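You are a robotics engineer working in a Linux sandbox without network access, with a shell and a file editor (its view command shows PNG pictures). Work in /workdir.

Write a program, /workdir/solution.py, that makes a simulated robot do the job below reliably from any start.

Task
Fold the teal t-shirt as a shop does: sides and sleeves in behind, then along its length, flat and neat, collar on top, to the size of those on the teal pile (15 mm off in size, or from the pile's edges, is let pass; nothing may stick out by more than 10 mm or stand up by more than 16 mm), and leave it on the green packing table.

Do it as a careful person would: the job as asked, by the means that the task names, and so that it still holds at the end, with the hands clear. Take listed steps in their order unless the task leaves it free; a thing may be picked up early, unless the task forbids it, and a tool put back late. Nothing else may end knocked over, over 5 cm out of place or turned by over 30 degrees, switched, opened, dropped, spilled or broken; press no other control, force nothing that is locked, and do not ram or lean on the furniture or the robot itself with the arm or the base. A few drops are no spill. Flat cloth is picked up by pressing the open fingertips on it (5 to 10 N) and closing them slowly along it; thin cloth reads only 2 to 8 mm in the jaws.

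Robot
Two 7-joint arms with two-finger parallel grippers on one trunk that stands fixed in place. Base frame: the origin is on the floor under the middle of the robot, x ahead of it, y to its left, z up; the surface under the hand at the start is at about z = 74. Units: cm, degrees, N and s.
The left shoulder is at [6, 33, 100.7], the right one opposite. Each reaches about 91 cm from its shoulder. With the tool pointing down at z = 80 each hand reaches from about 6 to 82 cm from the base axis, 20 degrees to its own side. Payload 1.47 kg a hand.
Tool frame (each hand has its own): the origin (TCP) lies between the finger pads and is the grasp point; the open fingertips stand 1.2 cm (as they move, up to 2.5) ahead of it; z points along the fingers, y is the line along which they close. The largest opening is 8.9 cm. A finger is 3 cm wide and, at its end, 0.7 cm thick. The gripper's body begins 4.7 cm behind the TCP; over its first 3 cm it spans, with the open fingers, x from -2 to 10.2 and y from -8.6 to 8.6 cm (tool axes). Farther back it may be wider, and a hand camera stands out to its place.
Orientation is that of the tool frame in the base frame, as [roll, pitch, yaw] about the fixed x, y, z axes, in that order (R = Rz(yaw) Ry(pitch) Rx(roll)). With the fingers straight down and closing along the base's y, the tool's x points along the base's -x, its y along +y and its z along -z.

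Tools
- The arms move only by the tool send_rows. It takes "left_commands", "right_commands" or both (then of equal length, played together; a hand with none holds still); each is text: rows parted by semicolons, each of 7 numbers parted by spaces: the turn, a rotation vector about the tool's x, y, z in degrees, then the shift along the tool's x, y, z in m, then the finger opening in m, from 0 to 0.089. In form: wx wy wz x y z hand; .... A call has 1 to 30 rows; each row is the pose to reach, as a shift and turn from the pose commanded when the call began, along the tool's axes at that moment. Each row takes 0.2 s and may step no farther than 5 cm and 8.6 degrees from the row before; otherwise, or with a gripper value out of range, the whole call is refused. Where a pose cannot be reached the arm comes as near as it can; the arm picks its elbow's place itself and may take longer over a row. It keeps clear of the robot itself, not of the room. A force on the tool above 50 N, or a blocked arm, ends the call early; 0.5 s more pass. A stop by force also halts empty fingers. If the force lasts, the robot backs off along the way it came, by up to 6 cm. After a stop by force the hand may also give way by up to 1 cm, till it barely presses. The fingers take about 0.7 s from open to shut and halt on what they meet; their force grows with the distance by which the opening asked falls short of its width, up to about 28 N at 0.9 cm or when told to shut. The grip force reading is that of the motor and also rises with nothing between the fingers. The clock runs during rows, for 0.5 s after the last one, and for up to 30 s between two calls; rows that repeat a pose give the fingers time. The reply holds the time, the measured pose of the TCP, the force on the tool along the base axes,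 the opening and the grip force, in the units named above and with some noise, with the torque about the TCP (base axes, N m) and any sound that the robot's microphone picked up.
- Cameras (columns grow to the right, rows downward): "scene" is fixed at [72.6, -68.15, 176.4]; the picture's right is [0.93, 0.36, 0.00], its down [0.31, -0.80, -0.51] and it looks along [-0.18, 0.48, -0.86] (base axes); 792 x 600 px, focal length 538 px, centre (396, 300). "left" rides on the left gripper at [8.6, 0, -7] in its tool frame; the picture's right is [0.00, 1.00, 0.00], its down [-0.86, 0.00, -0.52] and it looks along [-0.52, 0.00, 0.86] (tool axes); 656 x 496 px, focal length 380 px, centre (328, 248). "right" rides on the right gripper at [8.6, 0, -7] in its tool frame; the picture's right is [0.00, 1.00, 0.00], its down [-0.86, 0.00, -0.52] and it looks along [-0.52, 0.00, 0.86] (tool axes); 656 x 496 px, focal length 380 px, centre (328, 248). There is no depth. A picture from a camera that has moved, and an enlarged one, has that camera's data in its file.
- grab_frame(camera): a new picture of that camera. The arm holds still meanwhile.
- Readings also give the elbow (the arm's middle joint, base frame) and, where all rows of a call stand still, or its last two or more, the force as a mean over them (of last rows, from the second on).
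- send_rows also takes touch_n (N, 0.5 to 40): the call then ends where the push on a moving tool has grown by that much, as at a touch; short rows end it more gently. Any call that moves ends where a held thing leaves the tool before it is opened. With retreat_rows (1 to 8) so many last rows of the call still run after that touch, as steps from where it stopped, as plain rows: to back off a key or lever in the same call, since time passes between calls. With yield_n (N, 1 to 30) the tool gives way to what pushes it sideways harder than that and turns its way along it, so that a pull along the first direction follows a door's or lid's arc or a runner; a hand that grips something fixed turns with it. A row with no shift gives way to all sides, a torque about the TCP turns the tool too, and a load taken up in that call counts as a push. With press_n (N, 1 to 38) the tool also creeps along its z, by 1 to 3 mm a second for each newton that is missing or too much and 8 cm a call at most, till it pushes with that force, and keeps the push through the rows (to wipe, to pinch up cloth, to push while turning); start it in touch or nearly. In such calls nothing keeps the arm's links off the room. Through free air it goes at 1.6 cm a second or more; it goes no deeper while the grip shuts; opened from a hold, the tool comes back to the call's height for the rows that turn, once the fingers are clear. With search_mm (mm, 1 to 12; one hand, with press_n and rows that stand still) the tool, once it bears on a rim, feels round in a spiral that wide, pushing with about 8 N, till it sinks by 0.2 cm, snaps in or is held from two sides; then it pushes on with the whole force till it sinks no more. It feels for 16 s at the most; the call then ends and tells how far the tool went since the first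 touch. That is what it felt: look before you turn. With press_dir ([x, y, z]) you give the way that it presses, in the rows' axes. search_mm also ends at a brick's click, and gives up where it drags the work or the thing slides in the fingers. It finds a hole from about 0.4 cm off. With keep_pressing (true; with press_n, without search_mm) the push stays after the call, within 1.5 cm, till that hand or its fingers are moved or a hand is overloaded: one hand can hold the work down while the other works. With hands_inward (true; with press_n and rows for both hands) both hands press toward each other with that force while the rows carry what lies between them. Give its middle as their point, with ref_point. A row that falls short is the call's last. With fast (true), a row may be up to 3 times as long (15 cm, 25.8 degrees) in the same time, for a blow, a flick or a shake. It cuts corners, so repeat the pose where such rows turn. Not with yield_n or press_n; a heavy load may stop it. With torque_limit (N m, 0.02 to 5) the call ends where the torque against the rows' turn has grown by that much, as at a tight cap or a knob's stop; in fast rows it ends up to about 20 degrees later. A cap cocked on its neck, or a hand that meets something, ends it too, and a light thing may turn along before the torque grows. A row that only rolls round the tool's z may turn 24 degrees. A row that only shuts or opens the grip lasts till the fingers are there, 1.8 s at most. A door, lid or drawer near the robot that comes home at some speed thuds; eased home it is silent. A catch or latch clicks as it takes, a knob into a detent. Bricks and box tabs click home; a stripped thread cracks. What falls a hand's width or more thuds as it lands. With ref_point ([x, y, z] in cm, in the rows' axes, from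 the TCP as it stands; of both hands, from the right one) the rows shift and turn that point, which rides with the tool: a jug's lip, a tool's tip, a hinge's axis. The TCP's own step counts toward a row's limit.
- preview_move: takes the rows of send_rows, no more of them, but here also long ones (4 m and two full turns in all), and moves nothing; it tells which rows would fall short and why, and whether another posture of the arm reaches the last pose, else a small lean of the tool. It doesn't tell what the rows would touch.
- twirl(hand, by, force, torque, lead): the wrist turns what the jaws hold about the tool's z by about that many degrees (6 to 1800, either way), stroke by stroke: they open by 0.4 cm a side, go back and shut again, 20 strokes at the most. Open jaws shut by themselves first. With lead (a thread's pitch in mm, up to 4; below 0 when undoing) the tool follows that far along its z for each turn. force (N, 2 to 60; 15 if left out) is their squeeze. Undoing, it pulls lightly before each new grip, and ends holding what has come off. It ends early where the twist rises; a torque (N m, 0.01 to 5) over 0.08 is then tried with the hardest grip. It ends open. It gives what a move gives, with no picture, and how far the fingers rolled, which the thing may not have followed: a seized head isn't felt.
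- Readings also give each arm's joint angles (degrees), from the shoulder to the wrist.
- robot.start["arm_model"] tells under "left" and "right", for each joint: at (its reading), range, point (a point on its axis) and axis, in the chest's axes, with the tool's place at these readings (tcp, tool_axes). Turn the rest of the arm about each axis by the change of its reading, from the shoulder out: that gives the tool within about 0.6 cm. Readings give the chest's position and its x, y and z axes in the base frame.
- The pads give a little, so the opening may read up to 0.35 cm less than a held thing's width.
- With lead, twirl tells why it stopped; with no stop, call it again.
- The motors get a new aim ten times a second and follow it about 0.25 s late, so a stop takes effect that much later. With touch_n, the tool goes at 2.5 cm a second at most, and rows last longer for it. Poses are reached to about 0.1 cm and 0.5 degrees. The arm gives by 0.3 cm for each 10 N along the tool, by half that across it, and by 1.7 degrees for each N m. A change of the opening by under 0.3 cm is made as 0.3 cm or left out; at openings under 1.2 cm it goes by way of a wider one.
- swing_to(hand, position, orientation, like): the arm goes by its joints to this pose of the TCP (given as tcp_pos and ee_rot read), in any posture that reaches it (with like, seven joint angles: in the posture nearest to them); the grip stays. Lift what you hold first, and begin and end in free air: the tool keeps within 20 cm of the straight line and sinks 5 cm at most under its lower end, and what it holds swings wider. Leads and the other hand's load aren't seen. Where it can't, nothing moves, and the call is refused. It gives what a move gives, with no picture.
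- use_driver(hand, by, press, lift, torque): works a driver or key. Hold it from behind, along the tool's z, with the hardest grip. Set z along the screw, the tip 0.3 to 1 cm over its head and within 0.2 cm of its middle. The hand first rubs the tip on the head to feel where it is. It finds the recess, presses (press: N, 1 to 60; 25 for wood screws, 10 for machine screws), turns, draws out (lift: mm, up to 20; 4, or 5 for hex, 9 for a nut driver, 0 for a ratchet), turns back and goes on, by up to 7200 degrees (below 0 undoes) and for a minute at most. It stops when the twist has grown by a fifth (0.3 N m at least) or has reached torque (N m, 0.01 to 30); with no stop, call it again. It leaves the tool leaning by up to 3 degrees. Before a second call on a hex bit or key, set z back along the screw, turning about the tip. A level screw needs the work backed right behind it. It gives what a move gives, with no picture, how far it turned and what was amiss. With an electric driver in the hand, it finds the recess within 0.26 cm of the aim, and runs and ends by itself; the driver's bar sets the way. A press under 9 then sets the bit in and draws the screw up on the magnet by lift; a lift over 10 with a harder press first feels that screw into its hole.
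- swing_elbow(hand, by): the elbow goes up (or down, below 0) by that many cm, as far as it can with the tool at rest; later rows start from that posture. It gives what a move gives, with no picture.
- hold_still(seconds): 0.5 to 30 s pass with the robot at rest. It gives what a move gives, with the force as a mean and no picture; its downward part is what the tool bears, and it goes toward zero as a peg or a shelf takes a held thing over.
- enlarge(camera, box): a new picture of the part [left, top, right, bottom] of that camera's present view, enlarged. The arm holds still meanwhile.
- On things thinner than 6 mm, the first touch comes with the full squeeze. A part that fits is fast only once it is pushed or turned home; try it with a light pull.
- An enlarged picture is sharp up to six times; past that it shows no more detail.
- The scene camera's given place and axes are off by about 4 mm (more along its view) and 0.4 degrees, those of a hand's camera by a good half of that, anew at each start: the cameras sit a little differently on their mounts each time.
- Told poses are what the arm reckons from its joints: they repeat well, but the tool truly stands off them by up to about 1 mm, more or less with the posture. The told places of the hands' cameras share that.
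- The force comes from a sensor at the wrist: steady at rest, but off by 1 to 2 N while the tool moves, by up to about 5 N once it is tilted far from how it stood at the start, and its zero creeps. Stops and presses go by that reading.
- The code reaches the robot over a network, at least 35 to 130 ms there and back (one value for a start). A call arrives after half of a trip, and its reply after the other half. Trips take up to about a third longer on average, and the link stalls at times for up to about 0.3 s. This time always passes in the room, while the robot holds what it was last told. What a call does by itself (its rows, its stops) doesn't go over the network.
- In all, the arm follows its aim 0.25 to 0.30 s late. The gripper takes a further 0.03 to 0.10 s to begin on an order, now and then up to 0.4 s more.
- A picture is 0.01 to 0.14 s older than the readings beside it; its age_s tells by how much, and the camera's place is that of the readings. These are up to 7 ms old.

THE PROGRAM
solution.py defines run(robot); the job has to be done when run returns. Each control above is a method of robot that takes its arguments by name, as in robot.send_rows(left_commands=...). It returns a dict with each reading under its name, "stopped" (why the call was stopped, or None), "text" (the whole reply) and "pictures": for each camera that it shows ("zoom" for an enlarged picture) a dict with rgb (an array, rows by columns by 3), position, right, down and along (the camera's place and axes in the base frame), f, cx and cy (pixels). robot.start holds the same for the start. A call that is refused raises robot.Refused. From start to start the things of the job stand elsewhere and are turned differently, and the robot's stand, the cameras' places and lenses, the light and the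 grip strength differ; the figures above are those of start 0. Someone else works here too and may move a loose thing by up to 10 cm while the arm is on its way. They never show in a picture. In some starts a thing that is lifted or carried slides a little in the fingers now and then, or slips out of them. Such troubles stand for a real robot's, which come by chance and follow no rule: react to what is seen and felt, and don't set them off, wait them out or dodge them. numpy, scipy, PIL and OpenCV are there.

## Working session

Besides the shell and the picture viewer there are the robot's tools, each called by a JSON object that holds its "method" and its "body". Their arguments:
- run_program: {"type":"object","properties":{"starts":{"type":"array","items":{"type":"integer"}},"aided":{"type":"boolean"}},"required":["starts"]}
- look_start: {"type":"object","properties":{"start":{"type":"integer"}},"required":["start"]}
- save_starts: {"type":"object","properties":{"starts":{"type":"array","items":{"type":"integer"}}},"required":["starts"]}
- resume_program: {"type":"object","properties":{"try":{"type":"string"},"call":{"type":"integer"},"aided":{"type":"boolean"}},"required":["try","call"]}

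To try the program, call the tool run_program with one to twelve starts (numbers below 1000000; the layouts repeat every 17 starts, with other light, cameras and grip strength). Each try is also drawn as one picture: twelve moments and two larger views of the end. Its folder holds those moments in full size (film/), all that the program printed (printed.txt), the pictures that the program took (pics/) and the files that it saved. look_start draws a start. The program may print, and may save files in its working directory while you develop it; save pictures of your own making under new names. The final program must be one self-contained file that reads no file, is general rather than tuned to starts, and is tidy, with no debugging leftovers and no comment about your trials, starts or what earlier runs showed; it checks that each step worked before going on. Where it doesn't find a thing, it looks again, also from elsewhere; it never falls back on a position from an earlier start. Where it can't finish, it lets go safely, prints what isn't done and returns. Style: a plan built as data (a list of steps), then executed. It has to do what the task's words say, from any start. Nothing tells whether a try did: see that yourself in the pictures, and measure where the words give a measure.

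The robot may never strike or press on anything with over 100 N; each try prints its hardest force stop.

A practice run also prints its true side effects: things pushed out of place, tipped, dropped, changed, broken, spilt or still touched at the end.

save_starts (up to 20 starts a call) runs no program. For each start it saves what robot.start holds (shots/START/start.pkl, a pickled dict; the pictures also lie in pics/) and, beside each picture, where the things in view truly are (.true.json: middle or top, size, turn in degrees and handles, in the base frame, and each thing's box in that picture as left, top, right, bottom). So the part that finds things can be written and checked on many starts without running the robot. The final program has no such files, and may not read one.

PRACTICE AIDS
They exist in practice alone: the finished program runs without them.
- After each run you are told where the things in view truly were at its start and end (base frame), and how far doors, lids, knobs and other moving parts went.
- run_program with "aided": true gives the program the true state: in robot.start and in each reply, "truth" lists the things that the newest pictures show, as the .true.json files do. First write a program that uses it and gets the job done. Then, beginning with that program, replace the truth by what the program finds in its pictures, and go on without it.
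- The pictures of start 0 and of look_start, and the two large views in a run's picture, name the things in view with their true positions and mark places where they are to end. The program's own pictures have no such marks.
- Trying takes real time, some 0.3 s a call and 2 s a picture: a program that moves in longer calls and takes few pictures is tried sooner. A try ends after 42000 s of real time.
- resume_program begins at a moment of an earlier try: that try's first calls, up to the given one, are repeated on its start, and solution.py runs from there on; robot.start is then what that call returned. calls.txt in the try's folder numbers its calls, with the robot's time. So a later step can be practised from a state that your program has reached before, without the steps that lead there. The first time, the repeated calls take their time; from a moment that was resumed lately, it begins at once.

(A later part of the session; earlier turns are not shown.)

View /workdir/pics/end.png

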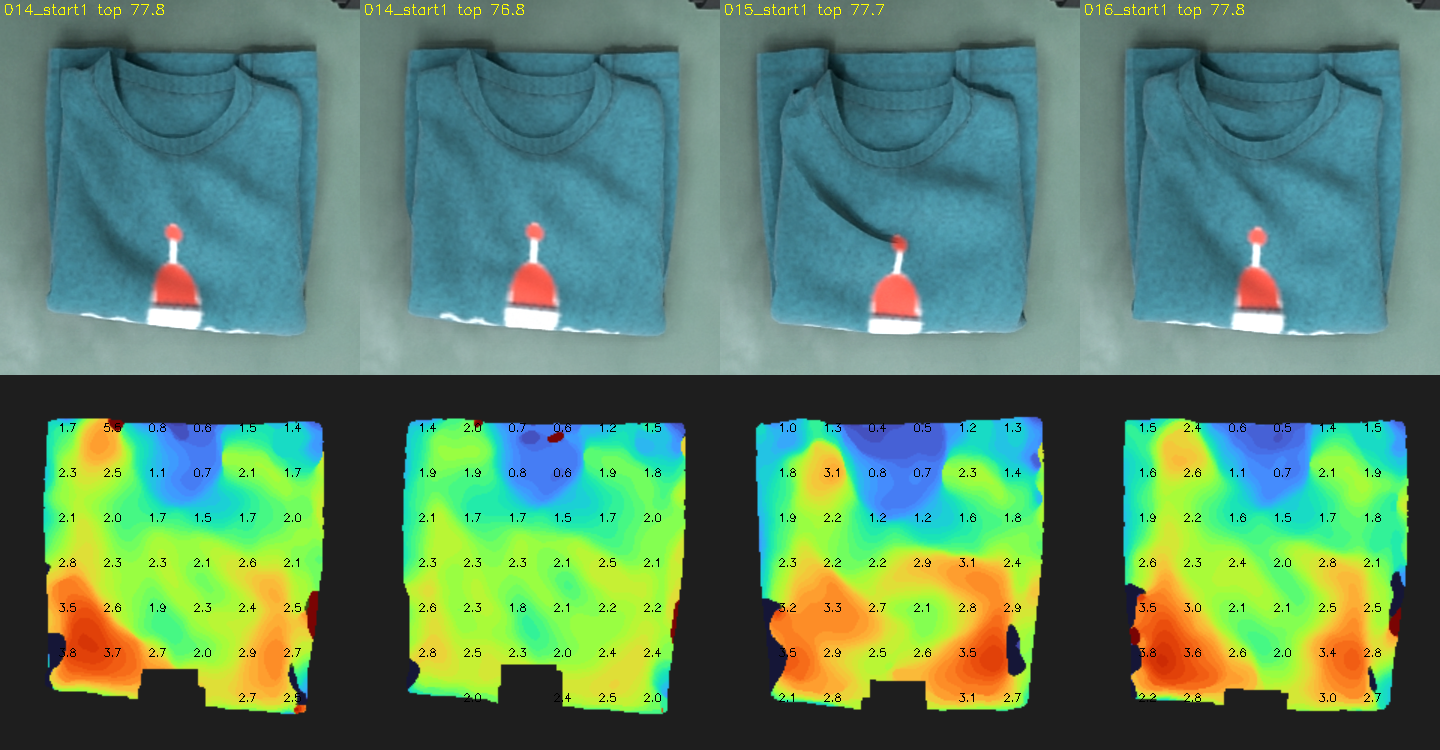

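```bash
cd /workdir && cat dev/main.py
```

```text
"""Folds a t-shirt that lies face down on the table to the size of those on the pile.

Lengths are in cm and angles in degrees, in the robot's base frame.
"""
from collections import namedtuple
from dataclasses import dataclass, replace

import cv2
import numpy as np
from scipy.spatial import cKDTree
from scipy.spatial.transform import Rotation

HANDS = ("left", "right")
TABLE = 74.0
CLOTH = 0.4                 # front and back of the shirt together
WIDE_OPEN = 8.9
PINCH_FORCE = 7.0
HOVER = TABLE + 10.0        # fingertip height for a close look before a pinch
WORK_PLACE = (41.5, 12.0)   # both arms reach all round a shirt that has its middle here
PARKED = (40.0, -25.0, 100.0)
ROOMY = {"left": [(50, 20, 102), (55, 32, 108)], "right": [(45, -20, 102), (50, -32, 108)]}

# Joint angles that choose the arms' postures.
SIDE_BY_SIDE = {"left": (20, 0, 0, 110, 0, 70, 110), "right": (20, -10, 0, 115, 0, 75, -70)}
LEFT_ELBOW_OUT = {-5: (-20, 57, 80, 105, -55, 75, 70), 31: (-80, 62, 97, 130, -64, 77, 48)}

Pose = namedtuple("Pose", "position rotation opening")


class Halt(Exception):
    """The job cannot go on."""


@dataclass(frozen=True)
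class Style:
    """How one part of the shirt is pinched, carried over and laid down."""
    opening: float   # of the jaws as they are set down
    lap: float       # how far the outer finger stands in from the edge
    least: float     # the jaws read at least this when all layers are caught
    arc: float       # height of the way over
    slack: float     # cloth that the bends take up
    lean: float      # of the hand at the end, away from the fold
    lay: float       # height of the fingertips at the end, over what lies below
    wipe: float      # height of the finger that strokes the pinched edge flat
    stroke: float    # length of that stroke


HEM = Style(opening=3.0, lap=0.0, least=0.12, arc=2.3, slack=0.8, lean=10, lay=1.0, wipe=1.1, stroke=2.6)
CUFF = Style(opening=3.0, lap=0.35, least=0.32, arc=7.5, slack=1.3, lean=0, lay=1.0, wipe=0.85, stroke=2.8)
SHOULDER = Style(opening=3.5, lap=-0.3, least=0.3, arc=13.0, slack=1.0, lean=0, lay=1.1, wipe=0.95, stroke=3.0)
SHOULDER_SLOPE = 18.0
SHOULDER_SPAN = 6.9


@dataclass
class Grip:
    """A place on the shirt's edge for one hand."""
    edge: np.ndarray
    inward: np.ndarray
    style: Style
    yaw: float       # the hand's yaw is kept near this
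    top: float       # height of the cloth there

    @property
    def point(self):
        """The spot under the inner finger, which stays still in the pinch."""
        return self.edge + self.inward * (self.style.opening + self.style.lap)


# ---------------------------------------------------------------- geometry

def unit(a):
    a = np.asarray(a, float)
    return a / np.linalg.norm(a)


def turned(a, degrees):
    c, s = np.cos(np.radians(degrees)), np.sin(np.radians(degrees))
    return np.array([c * a[0] - s * a[1], s * a[0] + c * a[1]])


def angle_from(a, b):
    return np.degrees(np.arctan2(a[0] * b[1] - a[1] * b[0], a @ b))


class Frame:
    """The shirt's own axes: from the middle of the hem, u across (away from the robot), v to the collar."""

    def __init__(self, origin, v):
        self.origin, self.v = np.array(origin, float), unit(v)
        self.u = turned(self.v, 90 if self.v[1] < 0 else -90)

    def along(self, a):
        return a[0] * self.u + a[1] * self.v

    def at(self, a):
        return self.origin + self.along(a)

    def local(self, points):
        return (np.asarray(points) - self.origin) @ np.array([self.u, self.v]).T


def down(yaw, lean=(0, 0)):
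    """Fingers down, the tool's x at this yaw, the top of the hand leaning toward (x, y) by degrees."""
    upright = Rotation.from_euler("xyz", [180, 0, yaw], degrees=True)
    return Rotation.from_rotvec([-lean[1], lean[0], 0], degrees=True) * upright


def finger_pose(point, z, ahead, yaw, opening, lean=0.0, finger=0, gap=None):
    """The pose with the jaws closing along `ahead` and a fingertip at point and z.

    finger is 1 for the one ahead, -1 for the one behind and 0 for the middle between them;
    gap is how far apart they really are, where that is not the opening asked.
    """
    gap = opening if gap is None else gap
    square = angle_from(np.array([1.0, 0.0]), ahead) + 90
    rotation = down(yaw + (square - yaw + 90) % 180 - 90, lean * ahead)
    closing = rotation.apply([0, 1, 0])
    closing *= np.sign(closing[:2] @ ahead)
    reach = 2.5 - 1.3 * (gap / WIDE_OPEN) ** 2
    position = np.array([*point, z]) - closing * finger * gap / 2 - rotation.apply([0, 0, reach])
    return Pose(position, rotation, opening)


def farthest(points, direction):
    score = points @ unit(direction)
    return points[score > score.max() - 0.06].mean(0)


def fit_edge(points, low, high):
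    """(a, b) of the line u = a + b v through the points with v between low and high."""
    points = points[(points[:, 1] > low) & (points[:, 1] < high)]
    if len(points) < 10:
        raise Halt("an edge of the shirt is not where it should be")
    for _ in range(3):
        b, a = np.polyfit(points[:, 1], points[:, 0], 1)
        miss = np.abs(points[:, 0] - a - b * points[:, 1])
        points = points[miss <= max(0.15, np.percentile(miss, 80))]
    return a, b


def area(outline):
    return cv2.contourArea(outline.astype(np.float32))


def centroid(outline):
    m = cv2.moments(outline.astype(np.float32))
    return np.array([m["m10"], m["m01"]]) / m["m00"]


# ---------------------------------------------------------------- seeing

def to_plane(picture, pixels, z):
    rays = picture["along"] + ((pixels[:, :1] - picture["cx"]) * picture["right"]
                               + (pixels[:, 1:] - picture["cy"]) * picture["down"]) / picture["f"]
    return (picture["position"] + rays * (z - picture["position"][2]) / rays[:, 2:])[:, :2]


def to_pixels(picture, points):
    offset = points - picture["position"]
    scale = picture["f"] / (offset @ picture["along"])
    return np.stack([picture["cx"] + scale * (offset @ picture["right"]),
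                     picture["cy"] + scale * (offset @ picture["down"])], -1)


def teal_mask(picture):
    """Teal is told from the green table by its blueness, split between the two for each picture."""
    r, g, b = cv2.split(cv2.GaussianBlur(picture["rgb"].astype(np.float32), (0, 0), 1.0))
    tint = (b - r) / (b + r + 24)
    values = tint[(g > 1.08 * r) & (g > 30)]
    if values.size < 500 or np.ptp(np.percentile(values, [2, 99.5])) < 0.12:
        return np.zeros(tint.shape, np.uint8)
    cut = np.percentile(values, [2, 99.5]).mean()
    for _ in range(8):
        cut = (np.median(values[values < cut]) + np.median(values[values >= cut])) / 2
    mask = ((tint > cut) & (g > 1.15 * r)).astype(np.uint8)
    return cv2.morphologyEx(mask, cv2.MORPH_OPEN, np.ones((3, 3), np.uint8))


def teal_contours(picture):
    """The outlines of teal things in pixels, the largest first."""
    soft = cv2.GaussianBlur(teal_mask(picture) * 255, (0, 0), 0.8)
    fine = (cv2.resize(soft, None, fx=3, fy=3) > 127).astype(np.uint8)
    found = cv2.findContours(fine, cv2.RETR_EXTERNAL, cv2.CHAIN_APPROX_NONE)[0]
    found = [(c[:, 0] + 0.5) / 3 for c in found]
    return sorted((c for c in found if area(c) > 600), key=area, reverse=True)


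def in_clear_view(picture, pixels, opening):
    """Which pixels lie neither at the picture's border nor where the fingers show."""
    rows, columns = picture["rgb"].shape[:2]
    x, y = pixels.T
    inside = (x > 3) & (x < columns - 3) & (y > 3) & (y < rows - 3)
    below = (y - picture["cy"]) / picture["f"]
    if opening < WIDE_OPEN:
        return inside & (below < 0.06)
    return inside & ((below < 0.15) | (np.abs(x - picture["cx"]) / picture["f"] < 0.34))


def height_map(pictures, points, heights):
    """The height at each point of a 1 mm grid: that at which two views of the weave agree best."""
    def blur(image, sigma):
        return cv2.GaussianBlur(image, (0, 0), sigma)

    greys = [np.log(p["rgb"].astype(np.float32).mean(2) + 8) for p in pictures]
    scores = []
    for z in heights:
        level = np.dstack([points, np.full(points.shape[:2], z)])
        views = []
        for picture, grey in zip(pictures, greys):
            where = (to_pixels(picture, level) - 0.5).astype(np.float32)
            view = cv2.remap(grey, where, None, cv2.INTER_CUBIC, borderMode=cv2.BORDER_REPLICATE)
            view = blur(view, 0.8) - blur(view, 4)
            views.append(view / np.sqrt(blur(view * view, 3) + 1e-5))
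        a, b = views
        scores.append(blur(a * b, 5) / np.sqrt(blur(a * a, 5) * blur(b * b, 5) + 1e-9))
    scores = np.array(scores)
    return np.where(scores.max(0) > 0.4, heights[scores.argmax(0)], np.nan)


def grid(frame, us, vs):
    u, v = np.meshgrid(np.arange(*us, 0.1), np.arange(*vs, 0.1))
    return frame.origin + u[..., None] * frame.u + v[..., None] * frame.v


def open_shirt_frame(outline):
    """The axes of the open shirt: its line of symmetry, pointing to the end with the sleeves."""
    middle = centroid(outline)
    tree, some = cKDTree(outline - middle), outline[::12] - middle

    def mismatch(angle):
        across = turned((1, 0), angle)
        return tree.query(some - 2 * np.outer(some @ across, across))[0].mean()

    angle = min(np.arange(-90, 90, 1.0), key=mismatch)
    angle = min(angle + np.arange(-1, 1, 0.1), key=mismatch)
    frame = Frame(middle, turned((0, 1), angle))
    local = frame.local(outline)
    if local[np.argmax(np.abs(local[:, 0])), 1] < 0:
        frame = Frame(middle, -frame.v)
    return from_hem(frame, outline)


def from_hem(frame, outline):
    """The same axes with their origin moved onto the hem."""
    u, v = frame.local(outline).T
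    return Frame(frame.at((0, np.median(v[(np.abs(u) < 6) & (v < v.min() + 5)]))), frame.v)


def strip_frame(frame, outline):
    """The axes midway between the two long edges of the shirt with its sides folded in."""
    local = frame.local(outline)
    end = local[:, 1].max() - 5
    a, b = np.mean([fit_edge(local[local[:, 0] * side > 0], 3, end) for side in (-1, 1)], 0)
    return from_hem(Frame(frame.at((a, 0)), frame.along((b, 1))), outline)


def side_grips(frame, outline, side):
    """The grips by the hem's corner and on the cuff, on the near (-1) or far (1) side."""
    flip = np.array([side, 1.0])
    local = frame.local(outline) * flip
    corner = farthest(local, (1, -1))
    a, b = fit_edge(local[local[:, 0] > corner[0] - 2], corner[1] + 1, corner[1] + 6)
    hem = np.array([a + b * (corner[1] + 2), corner[1] + 2])
    tip = farthest(local, (1, 0.3))
    sleeve = local[local[:, 0] > (tip[0] + 2 * hem[0]) / 3]
    if tip[0] < hem[0] + 4:
        raise Halt("a sleeve does not lie open")
    low = farthest(sleeve, (0.26, -1))
    inward = turned(unit(tip - low), 90)
    share = (sleeve - low) @ (tip - low) / np.sum((tip - low) ** 2)
    cuff = sleeve[(share > 0.45) & (share < 0.75) & ((sleeve - low) @ inward < 1.5)].mean(0)
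    grips = [Grip(frame.at(hem * flip), -side * frame.u, HEM, 90, TABLE + CLOTH),
             Grip(frame.at(cuff * flip), frame.along(inward * flip), CUFF, 90, TABLE + CLOTH)]
    return dict(zip(HANDS, sorted(grips, key=lambda grip: -grip.edge[1])))


def shoulder_grips(frame, outline):
    """The grips on the two shoulders, for hands that stand back to back."""
    local = frame.local(outline)
    length = local[:, 1].max()
    local = local[local[:, 1] > length - 5]
    grips = {}
    for hand, side, yaw in (("left", 1, 0), ("right", -1, 180)):
        inward = turned((0, -1), -side * SHOULDER_SLOPE)
        point = np.array([side * SHOULDER_SPAN, length - 5])
        faced = local[np.abs((local - point) @ turned(inward, 90)) < 1.0]
        edge = point + inward * np.percentile((faced - point) @ inward, 30)
        grips[hand] = Grip(frame.at(edge), frame.along(inward), SHOULDER, yaw, TABLE + 2 * CLOTH)
    return grips


def local_shift(picture, outline, grip):
    """How far the edge near a grip lies from the known outline in a close picture; None if it does not fit."""
    contours = teal_contours(picture)
    if not contours:
        return None
    pixels = np.vstack(contours)
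    seen = to_plane(picture, pixels[in_clear_view(picture, pixels, grip.style.opening)], grip.top - 0.1)
    seen = seen[np.linalg.norm(seen - grip.edge, axis=1) < 5.5][::4]
    if len(seen) < 40:
        return None
    tree, shift = cKDTree(outline), np.zeros(2)
    for _ in range(30):
        miss, nearest = tree.query(seen - shift)
        shift = (seen - outline[nearest])[miss <= np.percentile(miss, 90)].mean(0)
    return shift if np.median(miss) < 0.3 and np.linalg.norm(shift) < 1.5 else None


# ---------------------------------------------------------------- moving

class Arms:
    """The robot's two arms, moved through poses in the base frame."""

    def __init__(self, robot):
        self.robot, self.state = robot, robot.start
        self.opening = {hand: min(WIDE_OPEN, self.gap(hand)) for hand in HANDS}

    def gap(self, hand):
        return self.state[hand + "_finger_gap"]

    def pose(self, hand):
        return Pose(np.array(self.state[hand + "_tcp_pos"], float),
                    Rotation.from_euler("xyz", self.state[hand + "_ee_rot"], degrees=True), self.opening[hand])

    def picture(self, camera):
        picture = self.robot.grab_frame(camera=camera)["pictures"][camera]
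        return {key: np.array(value) if isinstance(value, (list, tuple)) else value for key, value in picture.items()}

    def swing(self, hand, position, rotation, posture):
        """Goes to a pose in the posture nearest to the given one; by a roomier place if there is no direct way."""
        def go(position, rotation, posture):
            self.state = self.robot.swing_to(
                hand=hand, position=[float(v) for v in position], like=[float(v) for v in posture],
                orientation=[float(v) for v in rotation.as_euler("xyz", degrees=True)])

        for detour in (None, *ROOMY[hand]):
            try:
                if detour:
                    go(detour, self.pose(hand).rotation, self.state[hand + "_joint angles"])
                    go(detour, rotation, posture)
                return go(position, rotation, posture)
            except self.robot.Refused:
                continue
        raise Halt(f"the {hand} arm finds no way")

    def rows(self, hand, poses):
        here = self.pose(hand)
        back = here.rotation.inv()
        rows = [(*(back * p.rotation).as_rotvec(degrees=True), *back.apply(p.position - here.position) / 100,
                 p.opening / 100) for p in poses]
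        return "; ".join(" ".join(f"{value:.5f}" for value in row) for row in rows)

    def play(self, tracks, **options):
        """Plays one pose a row for each hand; tells whether all hands arrived."""
        count = len(next(iter(tracks.values())))
        for part in np.array_split(np.arange(count), -(-count // 30)):
            commands = {hand + "_commands": self.rows(hand, [track[i] for i in part]) for hand, track in tracks.items()}
            self.state = self.robot.send_rows(**commands, **options)
            for hand, track in tracks.items():
                self.opening[hand] = track[part[-1]].opening
            misses = [np.linalg.norm(self.pose(hand).position - track[part[-1]].position) for hand, track in tracks.items()]
            if self.state["stopped"] or max(misses) > 1.0:
                return False
        return True

    def move(self, *ways, step=4.5):
        """Goes straight from way to way, each a dict of poses by hand; tells whether all hands arrived."""
        now = {hand: self.pose(hand) for hand in HANDS if any(hand in way for way in ways)}
        tracks = {hand: [] for hand in now}
        for way in ways:
            goal = {**now, **way}
            turns = {hand: (now[hand].rotation.inv() * goal[hand].rotation).as_rotvec(degrees=True) for hand in now}
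            count = int(max(max(np.linalg.norm(goal[hand].position - now[hand].position) / step,
                                np.linalg.norm(turns[hand]) / 7.5) for hand in now)) + 1
            for hand, (position, rotation, opening) in now.items():
                for t in np.arange(1, count + 1) / count:
                    tracks[hand].append(Pose(position + (goal[hand].position - position) * t,
                                             rotation * Rotation.from_rotvec(turns[hand] * t, degrees=True),
                                             opening + (goal[hand].opening - opening) * t))
            now = goal
        return self.play(tracks)

    def must_move(self, *ways, **options):
        if not self.move(*ways, **options):
            raise Halt(f"an arm did not arrive ({self.state['stopped'] or 'out of reach'})")

    def rise(self, z=92.0):
        """Takes each hand that is lower straight up to this height."""
        low = {hand: self.pose(hand) for hand in HANDS if self.pose(hand).position[2] < z - 1}
        for hand, pose in low.items():
            shoulder = np.array([6.0, 33.0 if hand == "left" else -33.0])
            out = pose.position[:2] - shoulder
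            place = shoulder + unit(out) * np.clip(np.linalg.norm(out), 32, 62)
            low[hand] = pose._replace(position=np.array([*place, z]))
        if low:
            self.move(low)


# ---------------------------------------------------------------- the job

class Job:
    def __init__(self, robot):
        self.arms = Arms(robot)
        self.frame = self.pile_size = self.pile_edge = self.width = None

    # Looking

    def view(self, hand, place, height):
        """A picture from this height over the table, with the place clear of the fingers."""
        arms = self.arms
        pose = Pose(np.array([place[0], place[1] - 3.0, TABLE + height - 10.0]), down(90, (0, -22)), WIDE_OPEN)
        here = arms.pose(hand)
        near = np.linalg.norm(here.position - pose.position) < 14 and (here.rotation.inv() * pose.rotation).magnitude() < 0.2
        if not near:
            arms.rise()
            arms.swing(hand, pose.position, pose.rotation, SIDE_BY_SIDE[hand])
        if near or arms.opening[hand] < WIDE_OPEN:
            arms.must_move({hand: pose}, *[{hand: pose}] * 2)
        return arms.picture(hand)

    def search(self, hand, places, height, z, areas):
        """A picture and the whole outline in it of a teal thing with such an area; None if there is none."""
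        for place in places:
            for _ in range(3):
                picture = self.view(hand, place, height)
                found = [(c, to_plane(picture, c, z)) for c in teal_contours(picture)]
                found = [(c, outline) for c, outline in found if areas[0] / 2 < area(outline) < areas[1]]
                if not found:
                    break
                pixels, outline = min(found, key=lambda item: np.linalg.norm(centroid(item[1]) - place))
                if in_clear_view(picture, pixels, WIDE_OPEN).all() and area(outline) > areas[0]:
                    return picture, outline
                place = (outline.min(0) + outline.max(0)) / 2 - (0, 3)
        return None

    def park_right(self):
        self.arms.rise()
        if self.arms.pose("right").position[1] > PARKED[1] + 5:
            self.arms.swing("right", PARKED, down(90), SIDE_BY_SIDE["right"])

    def shirt_outline(self, place, areas, z):
        self.park_right()
        found = self.search("left", [place, (50, 20), (45, 0)], 53, z, areas)
        if found is None:
            raise Halt("the shirt is not in sight")
        return found[1]

    # Handling

    def hover(self, grips):
        self.arms.must_move({hand: finger_pose(g.point, HOVER, g.inward, g.yaw, g.style.opening, finger=1)
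                             for hand, g in grips.items()})

    def pinch(self, grips):
        """Presses the fingertips on the cloth and draws the outer finger to the inner one."""
        def poses(drop, share):
            way = {}
            for hand, g in grips.items():
                gap = 1.3 + (g.style.opening - 1.3) * share if share >= 0 else 1.3 + share
                way[hand] = finger_pose(g.point, g.top + drop, g.inward, g.yaw, g.style.opening, finger=1)
                slide = (g.style.opening - gap) / 2
                way[hand] = way[hand]._replace(position=way[hand].position + (*g.inward * slide, 0))
            return way

        self.arms.must_move(poses(2.0, 1), poses(1.0, 1), poses(0.0, 1))
        shares = (1.06, 1.03, 1, 1, 2 / 3, 1 / 3, 0, -0.6, -0.9)
        tracks = {hand: [poses(0.0, share)[hand]._replace(
            opening=1.3 + (g.style.opening - 1.3) * min(share, 1) if share >= 0 else 0.0) for share in shares]
            for hand, g in grips.items()}
        self.arms.play(tracks, press_n=PINCH_FORCE)

    def take(self, grips, outline):
        """Pinches the cloth at the grips, again where a hand misses; None if the shirt has moved."""
        taken, wanted = {}, dict(grips)
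        for attempt in range(4):
            self.hover(wanted)
            shifts = {hand: local_shift(self.arms.picture(hand), outline, grips[hand]) for hand in wanted}
            if attempt == 0 and any(shift is None for shift in shifts.values()):
                return None
            for hand, shift in shifts.items():
                if shift is not None:
                    wanted[hand] = replace(wanted[hand], edge=grips[hand].edge + shift)
            self.pinch(wanted)
            for hand, g in list(wanted.items()):
                if self.arms.gap(hand) >= (g.style.least if attempt < 2 else HEM.least):
                    taken[hand] = wanted.pop(hand)
                else:
                    wanted[hand] = replace(g, style=replace(g.style, opening=g.style.opening + 0.3, lap=0.4))
            if not wanted:
                return taken
            self.arms.move({hand: finger_pose(g.point, g.top + 0.5, g.inward, g.yaw, g.style.opening, finger=1)
                            for hand, g in wanted.items()})
        raise Halt("the cloth could not be pinched")

    def carry(self, *ways, **options):
        arrived = self.arms.move(*ways, **options)
        lost = [hand for hand in ways[0] if self.arms.gap(hand) < HEM.least]
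        if lost:
            raise Halt(f"the cloth slipped out of the {' and '.join(lost)} hand")
        if not arrived:
            raise Halt(f"an arm did not arrive ({self.arms.state['stopped'] or 'out of reach'})")

    @staticmethod
    def holding(grip, point, z, ahead, lean=0.0):
        return finger_pose(point, z, ahead, grip.yaw, 0.0, lean, finger=1, gap=0.4)

    def lift(self, grips):
        self.carry({hand: self.holding(g, g.point, g.top + 0.9, g.inward) for hand, g in grips.items()})

    def fold(self, grips, line, across, beds, lean=0.0):
        """Carries the held edge over the line through a point, in the direction across, and strokes it flat.

        beds are the heights of what each hand lays its part on; lean is that of the hands at the outset.
        """
        count = max(12, int(max((line - g.point) @ across for g in grips.values()) * 1.4))
        ways, ends = [{} for _ in range(count)], {}
        for hand, g in grips.items():
            span = 2 * (line - g.point) @ across - g.style.slack
            skew = angle_from(across, g.inward)
            for way, t in zip(ways, np.arange(1, count + 1) / count):
                share = (1 - np.cos(np.pi * t)) / 2
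                point, ahead = g.point + across * span * share, turned(across, skew * (1 - 2 * share))
                z = (g.top + 0.8) * (1 - t) + (beds[hand] + g.style.lay) * t + g.style.arc * np.sin(np.pi * t)
                way[hand] = self.holding(g, point, z, ahead, lean * (1 - t) + g.style.lean * t)
            ends[hand] = point, ahead
        self.carry(*ways)
        self.release(grips, ends, beds)

    def release(self, grips, ends, beds):
        """Opens the jaws and strokes the pinched edge out with the finger on the side of the fold."""
        ways = [{} for _ in range(7)]
        for hand, g in grips.items():
            (point, ahead), s = ends[hand], g.style
            path = [(-0.4, s.lay + 0.1, 2.0), (-0.3, (s.lay + s.wipe) / 2, 3.0),
                    *[(s.stroke * share, s.wipe, 3.0) for share in (0.25, 0.62, 1.0)],
                    (s.stroke + 0.6, s.wipe + 1.3, 3.0), (s.stroke + 0.6, s.wipe + 4.5, 3.0)]
            for way, (forward, z, opening) in zip(ways, path):
                way[hand] = finger_pose(point + ahead * forward, beds[hand] + z, ahead, g.yaw, opening, s.lean, finger=-1)
        self.arms.move(*ways)

    # The steps of the plan

    def measure_pile(self):
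        found = self.search("right", [(38, -26), (45, -35), (35, -15)], 38, TABLE + 3, (180, 600))
        if found is None:
            raise Halt("the pile is not in sight")
        middle = centroid(found[1])
        pictures = [self.view("right", middle + (dx, -4), 38) for dx in (-4, 4, 0)]
        heights = height_map(pictures[:2], grid(Frame(middle, (0, 1)), (-5, 5), (-5, 5)), TABLE + np.arange(0, 12, 0.15))
        if np.isnan(heights).mean() > 0.5:
            raise Halt("the pile's height could not be seen")
        rim = np.nanmedian(heights) - 1.0
        outline = min((to_plane(pictures[2], c, rim) for c in teal_contours(pictures[2])),
                      key=lambda o: np.linalg.norm(centroid(o) - middle))
        self.pile_size = sorted(cv2.minAreaRect(outline.astype(np.float32))[1])
        self.pile_edge = outline[:, 1].max()
        self.width = self.pile_size[0]
        print(f"Those on the pile measure {self.pile_size[0]:.1f} x {self.pile_size[1]:.1f} cm.")

    def fold_near_side(self):
        """Also draws the shirt to the work place, by the same two grips."""
        for _ in range(4):
            outline = self.shirt_outline((48, 12), (900, 2200), TABLE + 0.35)
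            frame = open_shirt_frame(outline)
            grips = self.take(side_grips(frame, outline, -1), outline)
            if grips:
                break
        else:
            raise Halt("the shirt does not keep still")
        half = frame.local(outline)[:, 1].max() / 2
        middle, sign = frame.at((0, half)), np.sign(frame.v[1])
        pull = max(middle[0] - WORK_PLACE[0], 2.0)
        y = max(WORK_PLACE[1] + sign * 0.75, self.pile_edge + half + (4.5 if sign > 0 else 2.5))
        y = np.clip(y, middle[1] - 0.4 * pull, middle[1] + 0.4 * pull)
        self.frame = goal = Frame((middle[0] - pull, y - sign * half), (0, sign))
        self.lift(grips)
        turn = angle_from(frame.v, goal.v)
        grips = {hand: replace(g, edge=goal.at(frame.local(g.edge)), inward=turned(g.inward, turn)) for hand, g in grips.items()}
        self.carry({hand: self.holding(g, g.point, g.top + 0.9, g.inward, 20) for hand, g in grips.items()}, step=1.5)
        self.fold(grips, goal.at((-self.width / 2, 0)), goal.u, dict.fromkeys(HANDS, TABLE + CLOTH), lean=20)

    def fold_far_side(self):
        for _ in range(4):
            outline = self.shirt_outline(self.frame.at((4, 20)), (700, 1800), TABLE + 0.4)
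            local = self.frame.local(outline)
            a, b = fit_edge(local[local[:, 0] < -3], 3, local[:, 1].max() - 6)
            frame = Frame(self.frame.at((a + self.width / 2, 0)), self.frame.along((b, 1)))
            self.frame = frame = from_hem(frame, outline)
            grips = self.take(side_grips(frame, outline, 1), outline)
            if grips:
                break
        else:
            raise Halt("the shirt does not keep still")
        self.lift(grips)
        beds = {hand: TABLE + CLOTH * (1 if g.edge @ frame.v < frame.at((0, 10)) @ frame.v else 2) for hand, g in grips.items()}
        self.fold(grips, frame.at((self.width / 2, 0)), -frame.u, beds)

    def fold_length(self):
        for _ in range(4):
            outline = self.shirt_outline(self.frame.at((0, 20)), (500, 1100), TABLE + 0.6)
            self.frame = frame = strip_frame(self.frame, outline)
            grips = shoulder_grips(frame, outline)
            x, y = grips["left"].point
            posture = [np.interp(y, list(LEFT_ELBOW_OUT), joint) for joint in zip(*LEFT_ELBOW_OUT.values())]
            self.arms.swing("left", (x + 4, y, 94), down(0), posture)
            self.arms.must_move({"right": Pose(np.array([*grips["right"].point - (3, 0), 92]), down(180), SHOULDER.opening)})
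            grips = self.take(grips, outline)
            if grips:
                break
        else:
            raise Halt("the shirt does not keep still")
        length = frame.local(outline)[:, 1].max()
        self.lift(grips)
        self.fold(grips, frame.at((0, length / 2)), -frame.v, dict.fromkeys(HANDS, TABLE + 3 * CLOTH))

    def clear_away(self):
        self.arms.rise()


PLAN = [
    ("measure the pile", Job.measure_pile),
    ("fold in the near side and sleeve", Job.fold_near_side),
    ("fold in the far side and sleeve", Job.fold_far_side),
    ("fold the collar end over onto the hem", Job.fold_length),
    ("take the hands away", Job.clear_away),
]


def run(robot):
    job = Job(robot)
    for index, (_, step) in enumerate(PLAN):
        try:
            step(job)
        except (Halt, robot.Refused) as trouble:
            print(f"Stopped: {trouble}. Not done: {'; '.join(name for name, _ in PLAN[index:])}.")
            return
    print("The shirt is folded.")
```

```bash
cd /workdir && cat dev/harness.py && echo ------- && cat dev/e8.py && echo ------- && cat dev/e9.py && echo ------ && cat dev/show.py && cat dev/sum.sh && ls runs
```

```text
# ======== development harness
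import time as _time
_log=open('log.txt','w',buffering=1)
_print=print
def print(*a): _print(*a,file=_log)
class _Spy:
    def __init__(s,r): s._r=r; s.start=r.start; s.Refused=r.Refused; s.t0=_time.time(); s.n=0; s.truth=None
    def __getattr__(s,name):
        f=getattr(s._r,name)
        def call(**kw):
            import sys
            fr=sys._getframe(1); names=[]
            while fr and len(names)<6:
                n=fr.f_code.co_name
                if n not in('play','move','must_move','<dictcomp>','<listcomp>','picture','swing') and not n.startswith('<'): names.append(n)
                fr=fr.f_back
            L=f(**kw); s.n+=1
            for x in L.get('truth',[]) or []:
                if isinstance(x,dict) and x.get('name')=='teal t-shirt': s.truth=x
            if name in('send_rows','swing_to'):
                hs=[h for h in HANDS if h+'_commands' in kw or kw.get('hand')==h]
                print(f"#{s.n} {names[0]}<{names[1]} t={L['clock']} real={_time.time()-s.t0:.0f} {'STOP '+str(L['stopped']) if L['stopped'] else ''}")
                for h in hs: print('    ',h[0],L[h+'_tcp_pos'],[round(v) for v in L[h+'_ee_rot']],'F',L[h+'_wrist_force'],'gap',L[h+'_finger_gap'],'gf',L[h+'_gripper_force'],'q',[round(v) for v in L[h+'_joint angles']])
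            else: print(f"#{s.n} {name} {kw.get('camera')} {names[:2]}")
            return L
        return call
_K=[[47.84,36.03],[42.07,41.42],[45.19,46.75],[45.2,40.83],[46.4,47.56],[46.39,45.24],[42.18,33.79],[36.34,28.6],[42.27,32.56],[38.84,36.62],[36.55,28.51],[45.0,28.76],[46.74,46.5],[42.87,41.54],[37.2,27.53],[46.27,44.27],[46.23,44.38]]
def _layout(robot): return int(np.argmin(np.linalg.norm(np.array(_K)-robot.start['left_tcp_pos'][:2],axis=1)))
def _variant(n):
    f='/workdir/dev/counter'; k=int(open(f).read()); open(f,'w').write(str(k+1)); return k%n
_ls=local_shift
def local_shift(p,o,g):
    s=_ls(p,o,g); print('  shift',None if s is None else np.round(s,2),'edge',np.round(g.edge,1)); return s
_so=Job.shirt_outline
def _so2(self,place,areas,z):
    o=_so(self,place,areas,z)
    if self.frame is not None:
        L=self.frame.local(o); f=lambda v,s:round(float((L[np.abs(L[:,1]-v)<.3,0]*s).max()),1) if (np.abs(L[:,1]-v)<.3).any() else None
        vs=(1.5,5,10,15,20,25,30,33,36)
        print('OUT near',[f(v,-1) for v in vs],'far',[f(v,1) for v in vs],'v',np.round([L[:,1].min(),L[:,1].max()],1),'area',round(area(o)))
    t=self.arms.robot.truth
    if t: print('TRUTH',{k:t[k] for k in('top_z','own_corners','neck','corners')})
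    return o
Job.shirt_outline=_so2
def _survey(job,v,height,tag):
    job.park_right(); c=job.frame.at((0,v)); ps=[job.view('left',c+(dx,-3),height) for dx in (-4,4)]
    import pickle; pickle.dump((ps,job.frame.origin,job.frame.v,job.arms.robot.truth),open(f'survey_{tag}.pkl','wb'))
    t=job.arms.robot.truth
    if t: print('TRUTH',tag,{k:t[k] for k in('top_z','own_corners','neck','corners')})
def _strip(job): _survey(job,20,46,'strip')
def _end(job): _survey(job,9.5,34,'end')
_run=run

def _resume(robot,origin,v):
    job=Job(_Spy(robot)); job.frame=Frame(origin,v); job.width=17.5; job.pile_size=(17.5,19.); job.pile_edge=-14
    return job
def _back_to_back(job,vv):
    x,y=job.frame.at((7,vv))
    job.arms.rise()
    job.arms.swing("left", (x + 4, y, 94), down(0), [np.interp(y, list(LEFT_ELBOW_OUT), j) for j in zip(*LEFT_ELBOW_OUT.values())])
    job.arms.must_move({"right": Pose(np.array([*job.frame.at((-9,vv)), 92]), down(180), 3.)})
-------
def run(robot):
    global HEM,SHOULDER,SHOULDER_SLOPE,SHOULDER_SPAN
    k=_layout(robot); print('layout',k)
    PLAN.insert(3,('s',_strip)); PLAN.append(('e',_end))
    if k in(2,5): HEM=replace(HEM,lap=.3,lean=0,wipe=.85,slack=1.2); SHOULDER_SLOPE=26.
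    _run(_Spy(robot))
-------
def _pat(job,spots):
    F=job.frame; _back_to_back(job,15)
    P=lambda u,v,z:{h:finger_pose(F.at((s*u,v)),z,F.v,y,2.4) for h,s,y in (('left',1,0),('right',-1,180))}
    job.arms.move(P(6.8,15,80))
    for v,z in spots:
        job.arms.move(P(6.8,v,78.3),P(6.8,v,76.5),P(6.8,v,z),P(6.8,v,z),P(6.8,v,76.5),P(6.8,v,79))
def run(robot):
    global SHOULDER,SHOULDER_SLOPE,SHOULDER_SPAN
    k=_variant(3); job=_resume(robot,(41.7,-6.9),(0,1)); _print('variant',k)
    SHOULDER_SLOPE=0.; SHOULDER=replace(SHOULDER,least=.12,lap=.6,opening=3.2,arc=7,slack=1.2)
    if k==1: SHOULDER=replace(SHOULDER,arc=4.)
    if k==2: SHOULDER=replace(SHOULDER,arc=5.5,lap=1.2,opening=3.,stroke=3.8,wipe=.6,lay=.9)
    job.fold_length(); _end(job)
    if k==0: _pat(job,((15.5,75.2),(11,75.2),(2.5,75.0))); _survey(job,9.5,34,'end2')
------
import sys,glob,pickle; sys.path[:0]=['/workdir/dev']
import numpy as np, cv2, main as S
from PIL import Image
def ortho(path,vs):
    ps,o,v,t=pickle.load(open(path,'rb')); F=S.Frame(o,v); G=S.grid(F,(-12,12),vs)
    H=S.height_map(ps,G,np.arange(73.6,79.6,.1)); Z=np.where(np.isnan(H),74.3,H); Z=cv2.medianBlur(Z.astype(np.float32),5)
    G2=cv2.resize(G,None,fx=1.5,fy=1.5); 
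    im=cv2.remap(ps[0]['rgb'],(S.to_pixels(ps[0],np.dstack([G2,np.full(G2.shape[:2],75. if vs[1]>30 else 76.)]))-.5).astype(np.float32),None,cv2.INTER_CUBIC)
    m=np.ones(Z.shape,bool)
    for p in ps: m&=cv2.remap(cv2.morphologyEx(S.teal_mask(p),cv2.MORPH_CLOSE,np.ones((45,45),np.uint8)),(S.to_pixels(p,np.dstack([G,np.full(Z.shape,75.)]))-.5).astype(np.float32),None,cv2.INTER_NEAREST)>0
    col=cv2.applyColorMap(np.clip((Z-74)/4.5*255,0,255).astype(np.uint8),cv2.COLORMAP_TURBO)[...,::-1].copy(); col[np.isnan(H)]//=3; col[~m]=30
    col=cv2.resize(col,None,fx=1.5,fy=1.5)
    for r in range(35,Z.shape[0],30):
        for c in range(45,Z.shape[1]-30,30):
            if m[r,c] and not np.isnan(H[r,c]): cv2.putText(col,f'{H[r,c]-74:.1f}',(int(c*1.5)-9,int(r*1.5)+4),0,.36,(0,0,0),1)
    im=np.clip(im*(150/np.percentile(im[...,1],70)),0,255).astype(np.uint8)
    cv2.putText(im,path.split('/')[3]+(f" top {t['top_z']}" if t else ''),(3,14),0,.5,(255,255,0),1)
    return np.vstack([im,col]) if vs[1]<30 else np.hstack([im[:,30:-30],col[:,30:-30]])
if __name__=='__main__':
    tag=sys.argv[1]; out=[]
    for a in sys.argv[2:]:
        for run in sorted(glob.glob(f'/workdir/runs/{a}')):
            for f in sorted(glob.glob(f'{run}/survey_{tag}*.pkl')): out.append(ortho(f,(-2,42) if tag=='strip' else (-3,22)))
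    n=min(len(out),3 if tag=='strip' and len(out)!=4 else 2 if tag=='strip' else 5); out+=[out[0]*0]*(-len(out)%n)
    Image.fromarray(np.vstack([np.hstack(out[i:i+n]) for i in range(0,len(out),n)])).save(f'/workdir/pics/{tag}.png')
for r in /workdir/runs/$1; do echo "== $(basename $r) $(cat $r/printed.txt | tr '\n' ' ' | cut -c1-200)"; grep -h "^OUT\|shift\|STOP\|Stopped\|^NOTE" $r/log.txt | tr '\n' '|' | sed 's/|OUT/\nOUT/g; s/  */ /g; s/, /,/g; s/ edge \[[^]]*\]//g'; echo; grep -A2 "pinch<take" $r/log.txt | grep -o "^ *[lr] \|gap [0-9.]*" | tr -d '\n' | sed 's/  */ /g; s/ [lr] gap [2-5]\.[0-9]*//g; s/ gap//g'; echo; done
002_start0
003_start0
004_start0
005_start0
006_start0
006_start1
007_start0
007_start2
007_start4
007_start8
008_start8
009_start8
010_start0
010_start1
010_start2
010_start5
011_start1
012_start1
013_start1
014_start1
015_start1
016_start1
```

```bash
cd /workdir && python3 dev/show.py end '01[456]_start1' && ls runs/014_start1 runs/014_start1/film && cat runs/014_start1/printed.txt | tail -30
```

```text
runs/014_start1:
calls.txt
film
film.png
log.txt
pics
printed.txt
solution.py
survey_end.pkl
survey_end2.pkl

runs/014_start1/film:
00_57s.png
01_66s.png
02_72s.png
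03_72s.png
04_78s.png
05_83s.png
06_89s.png
07_94s.png
08_99s.png
09_99s.png
10_105s.png
11_110s.png
variant 0
```

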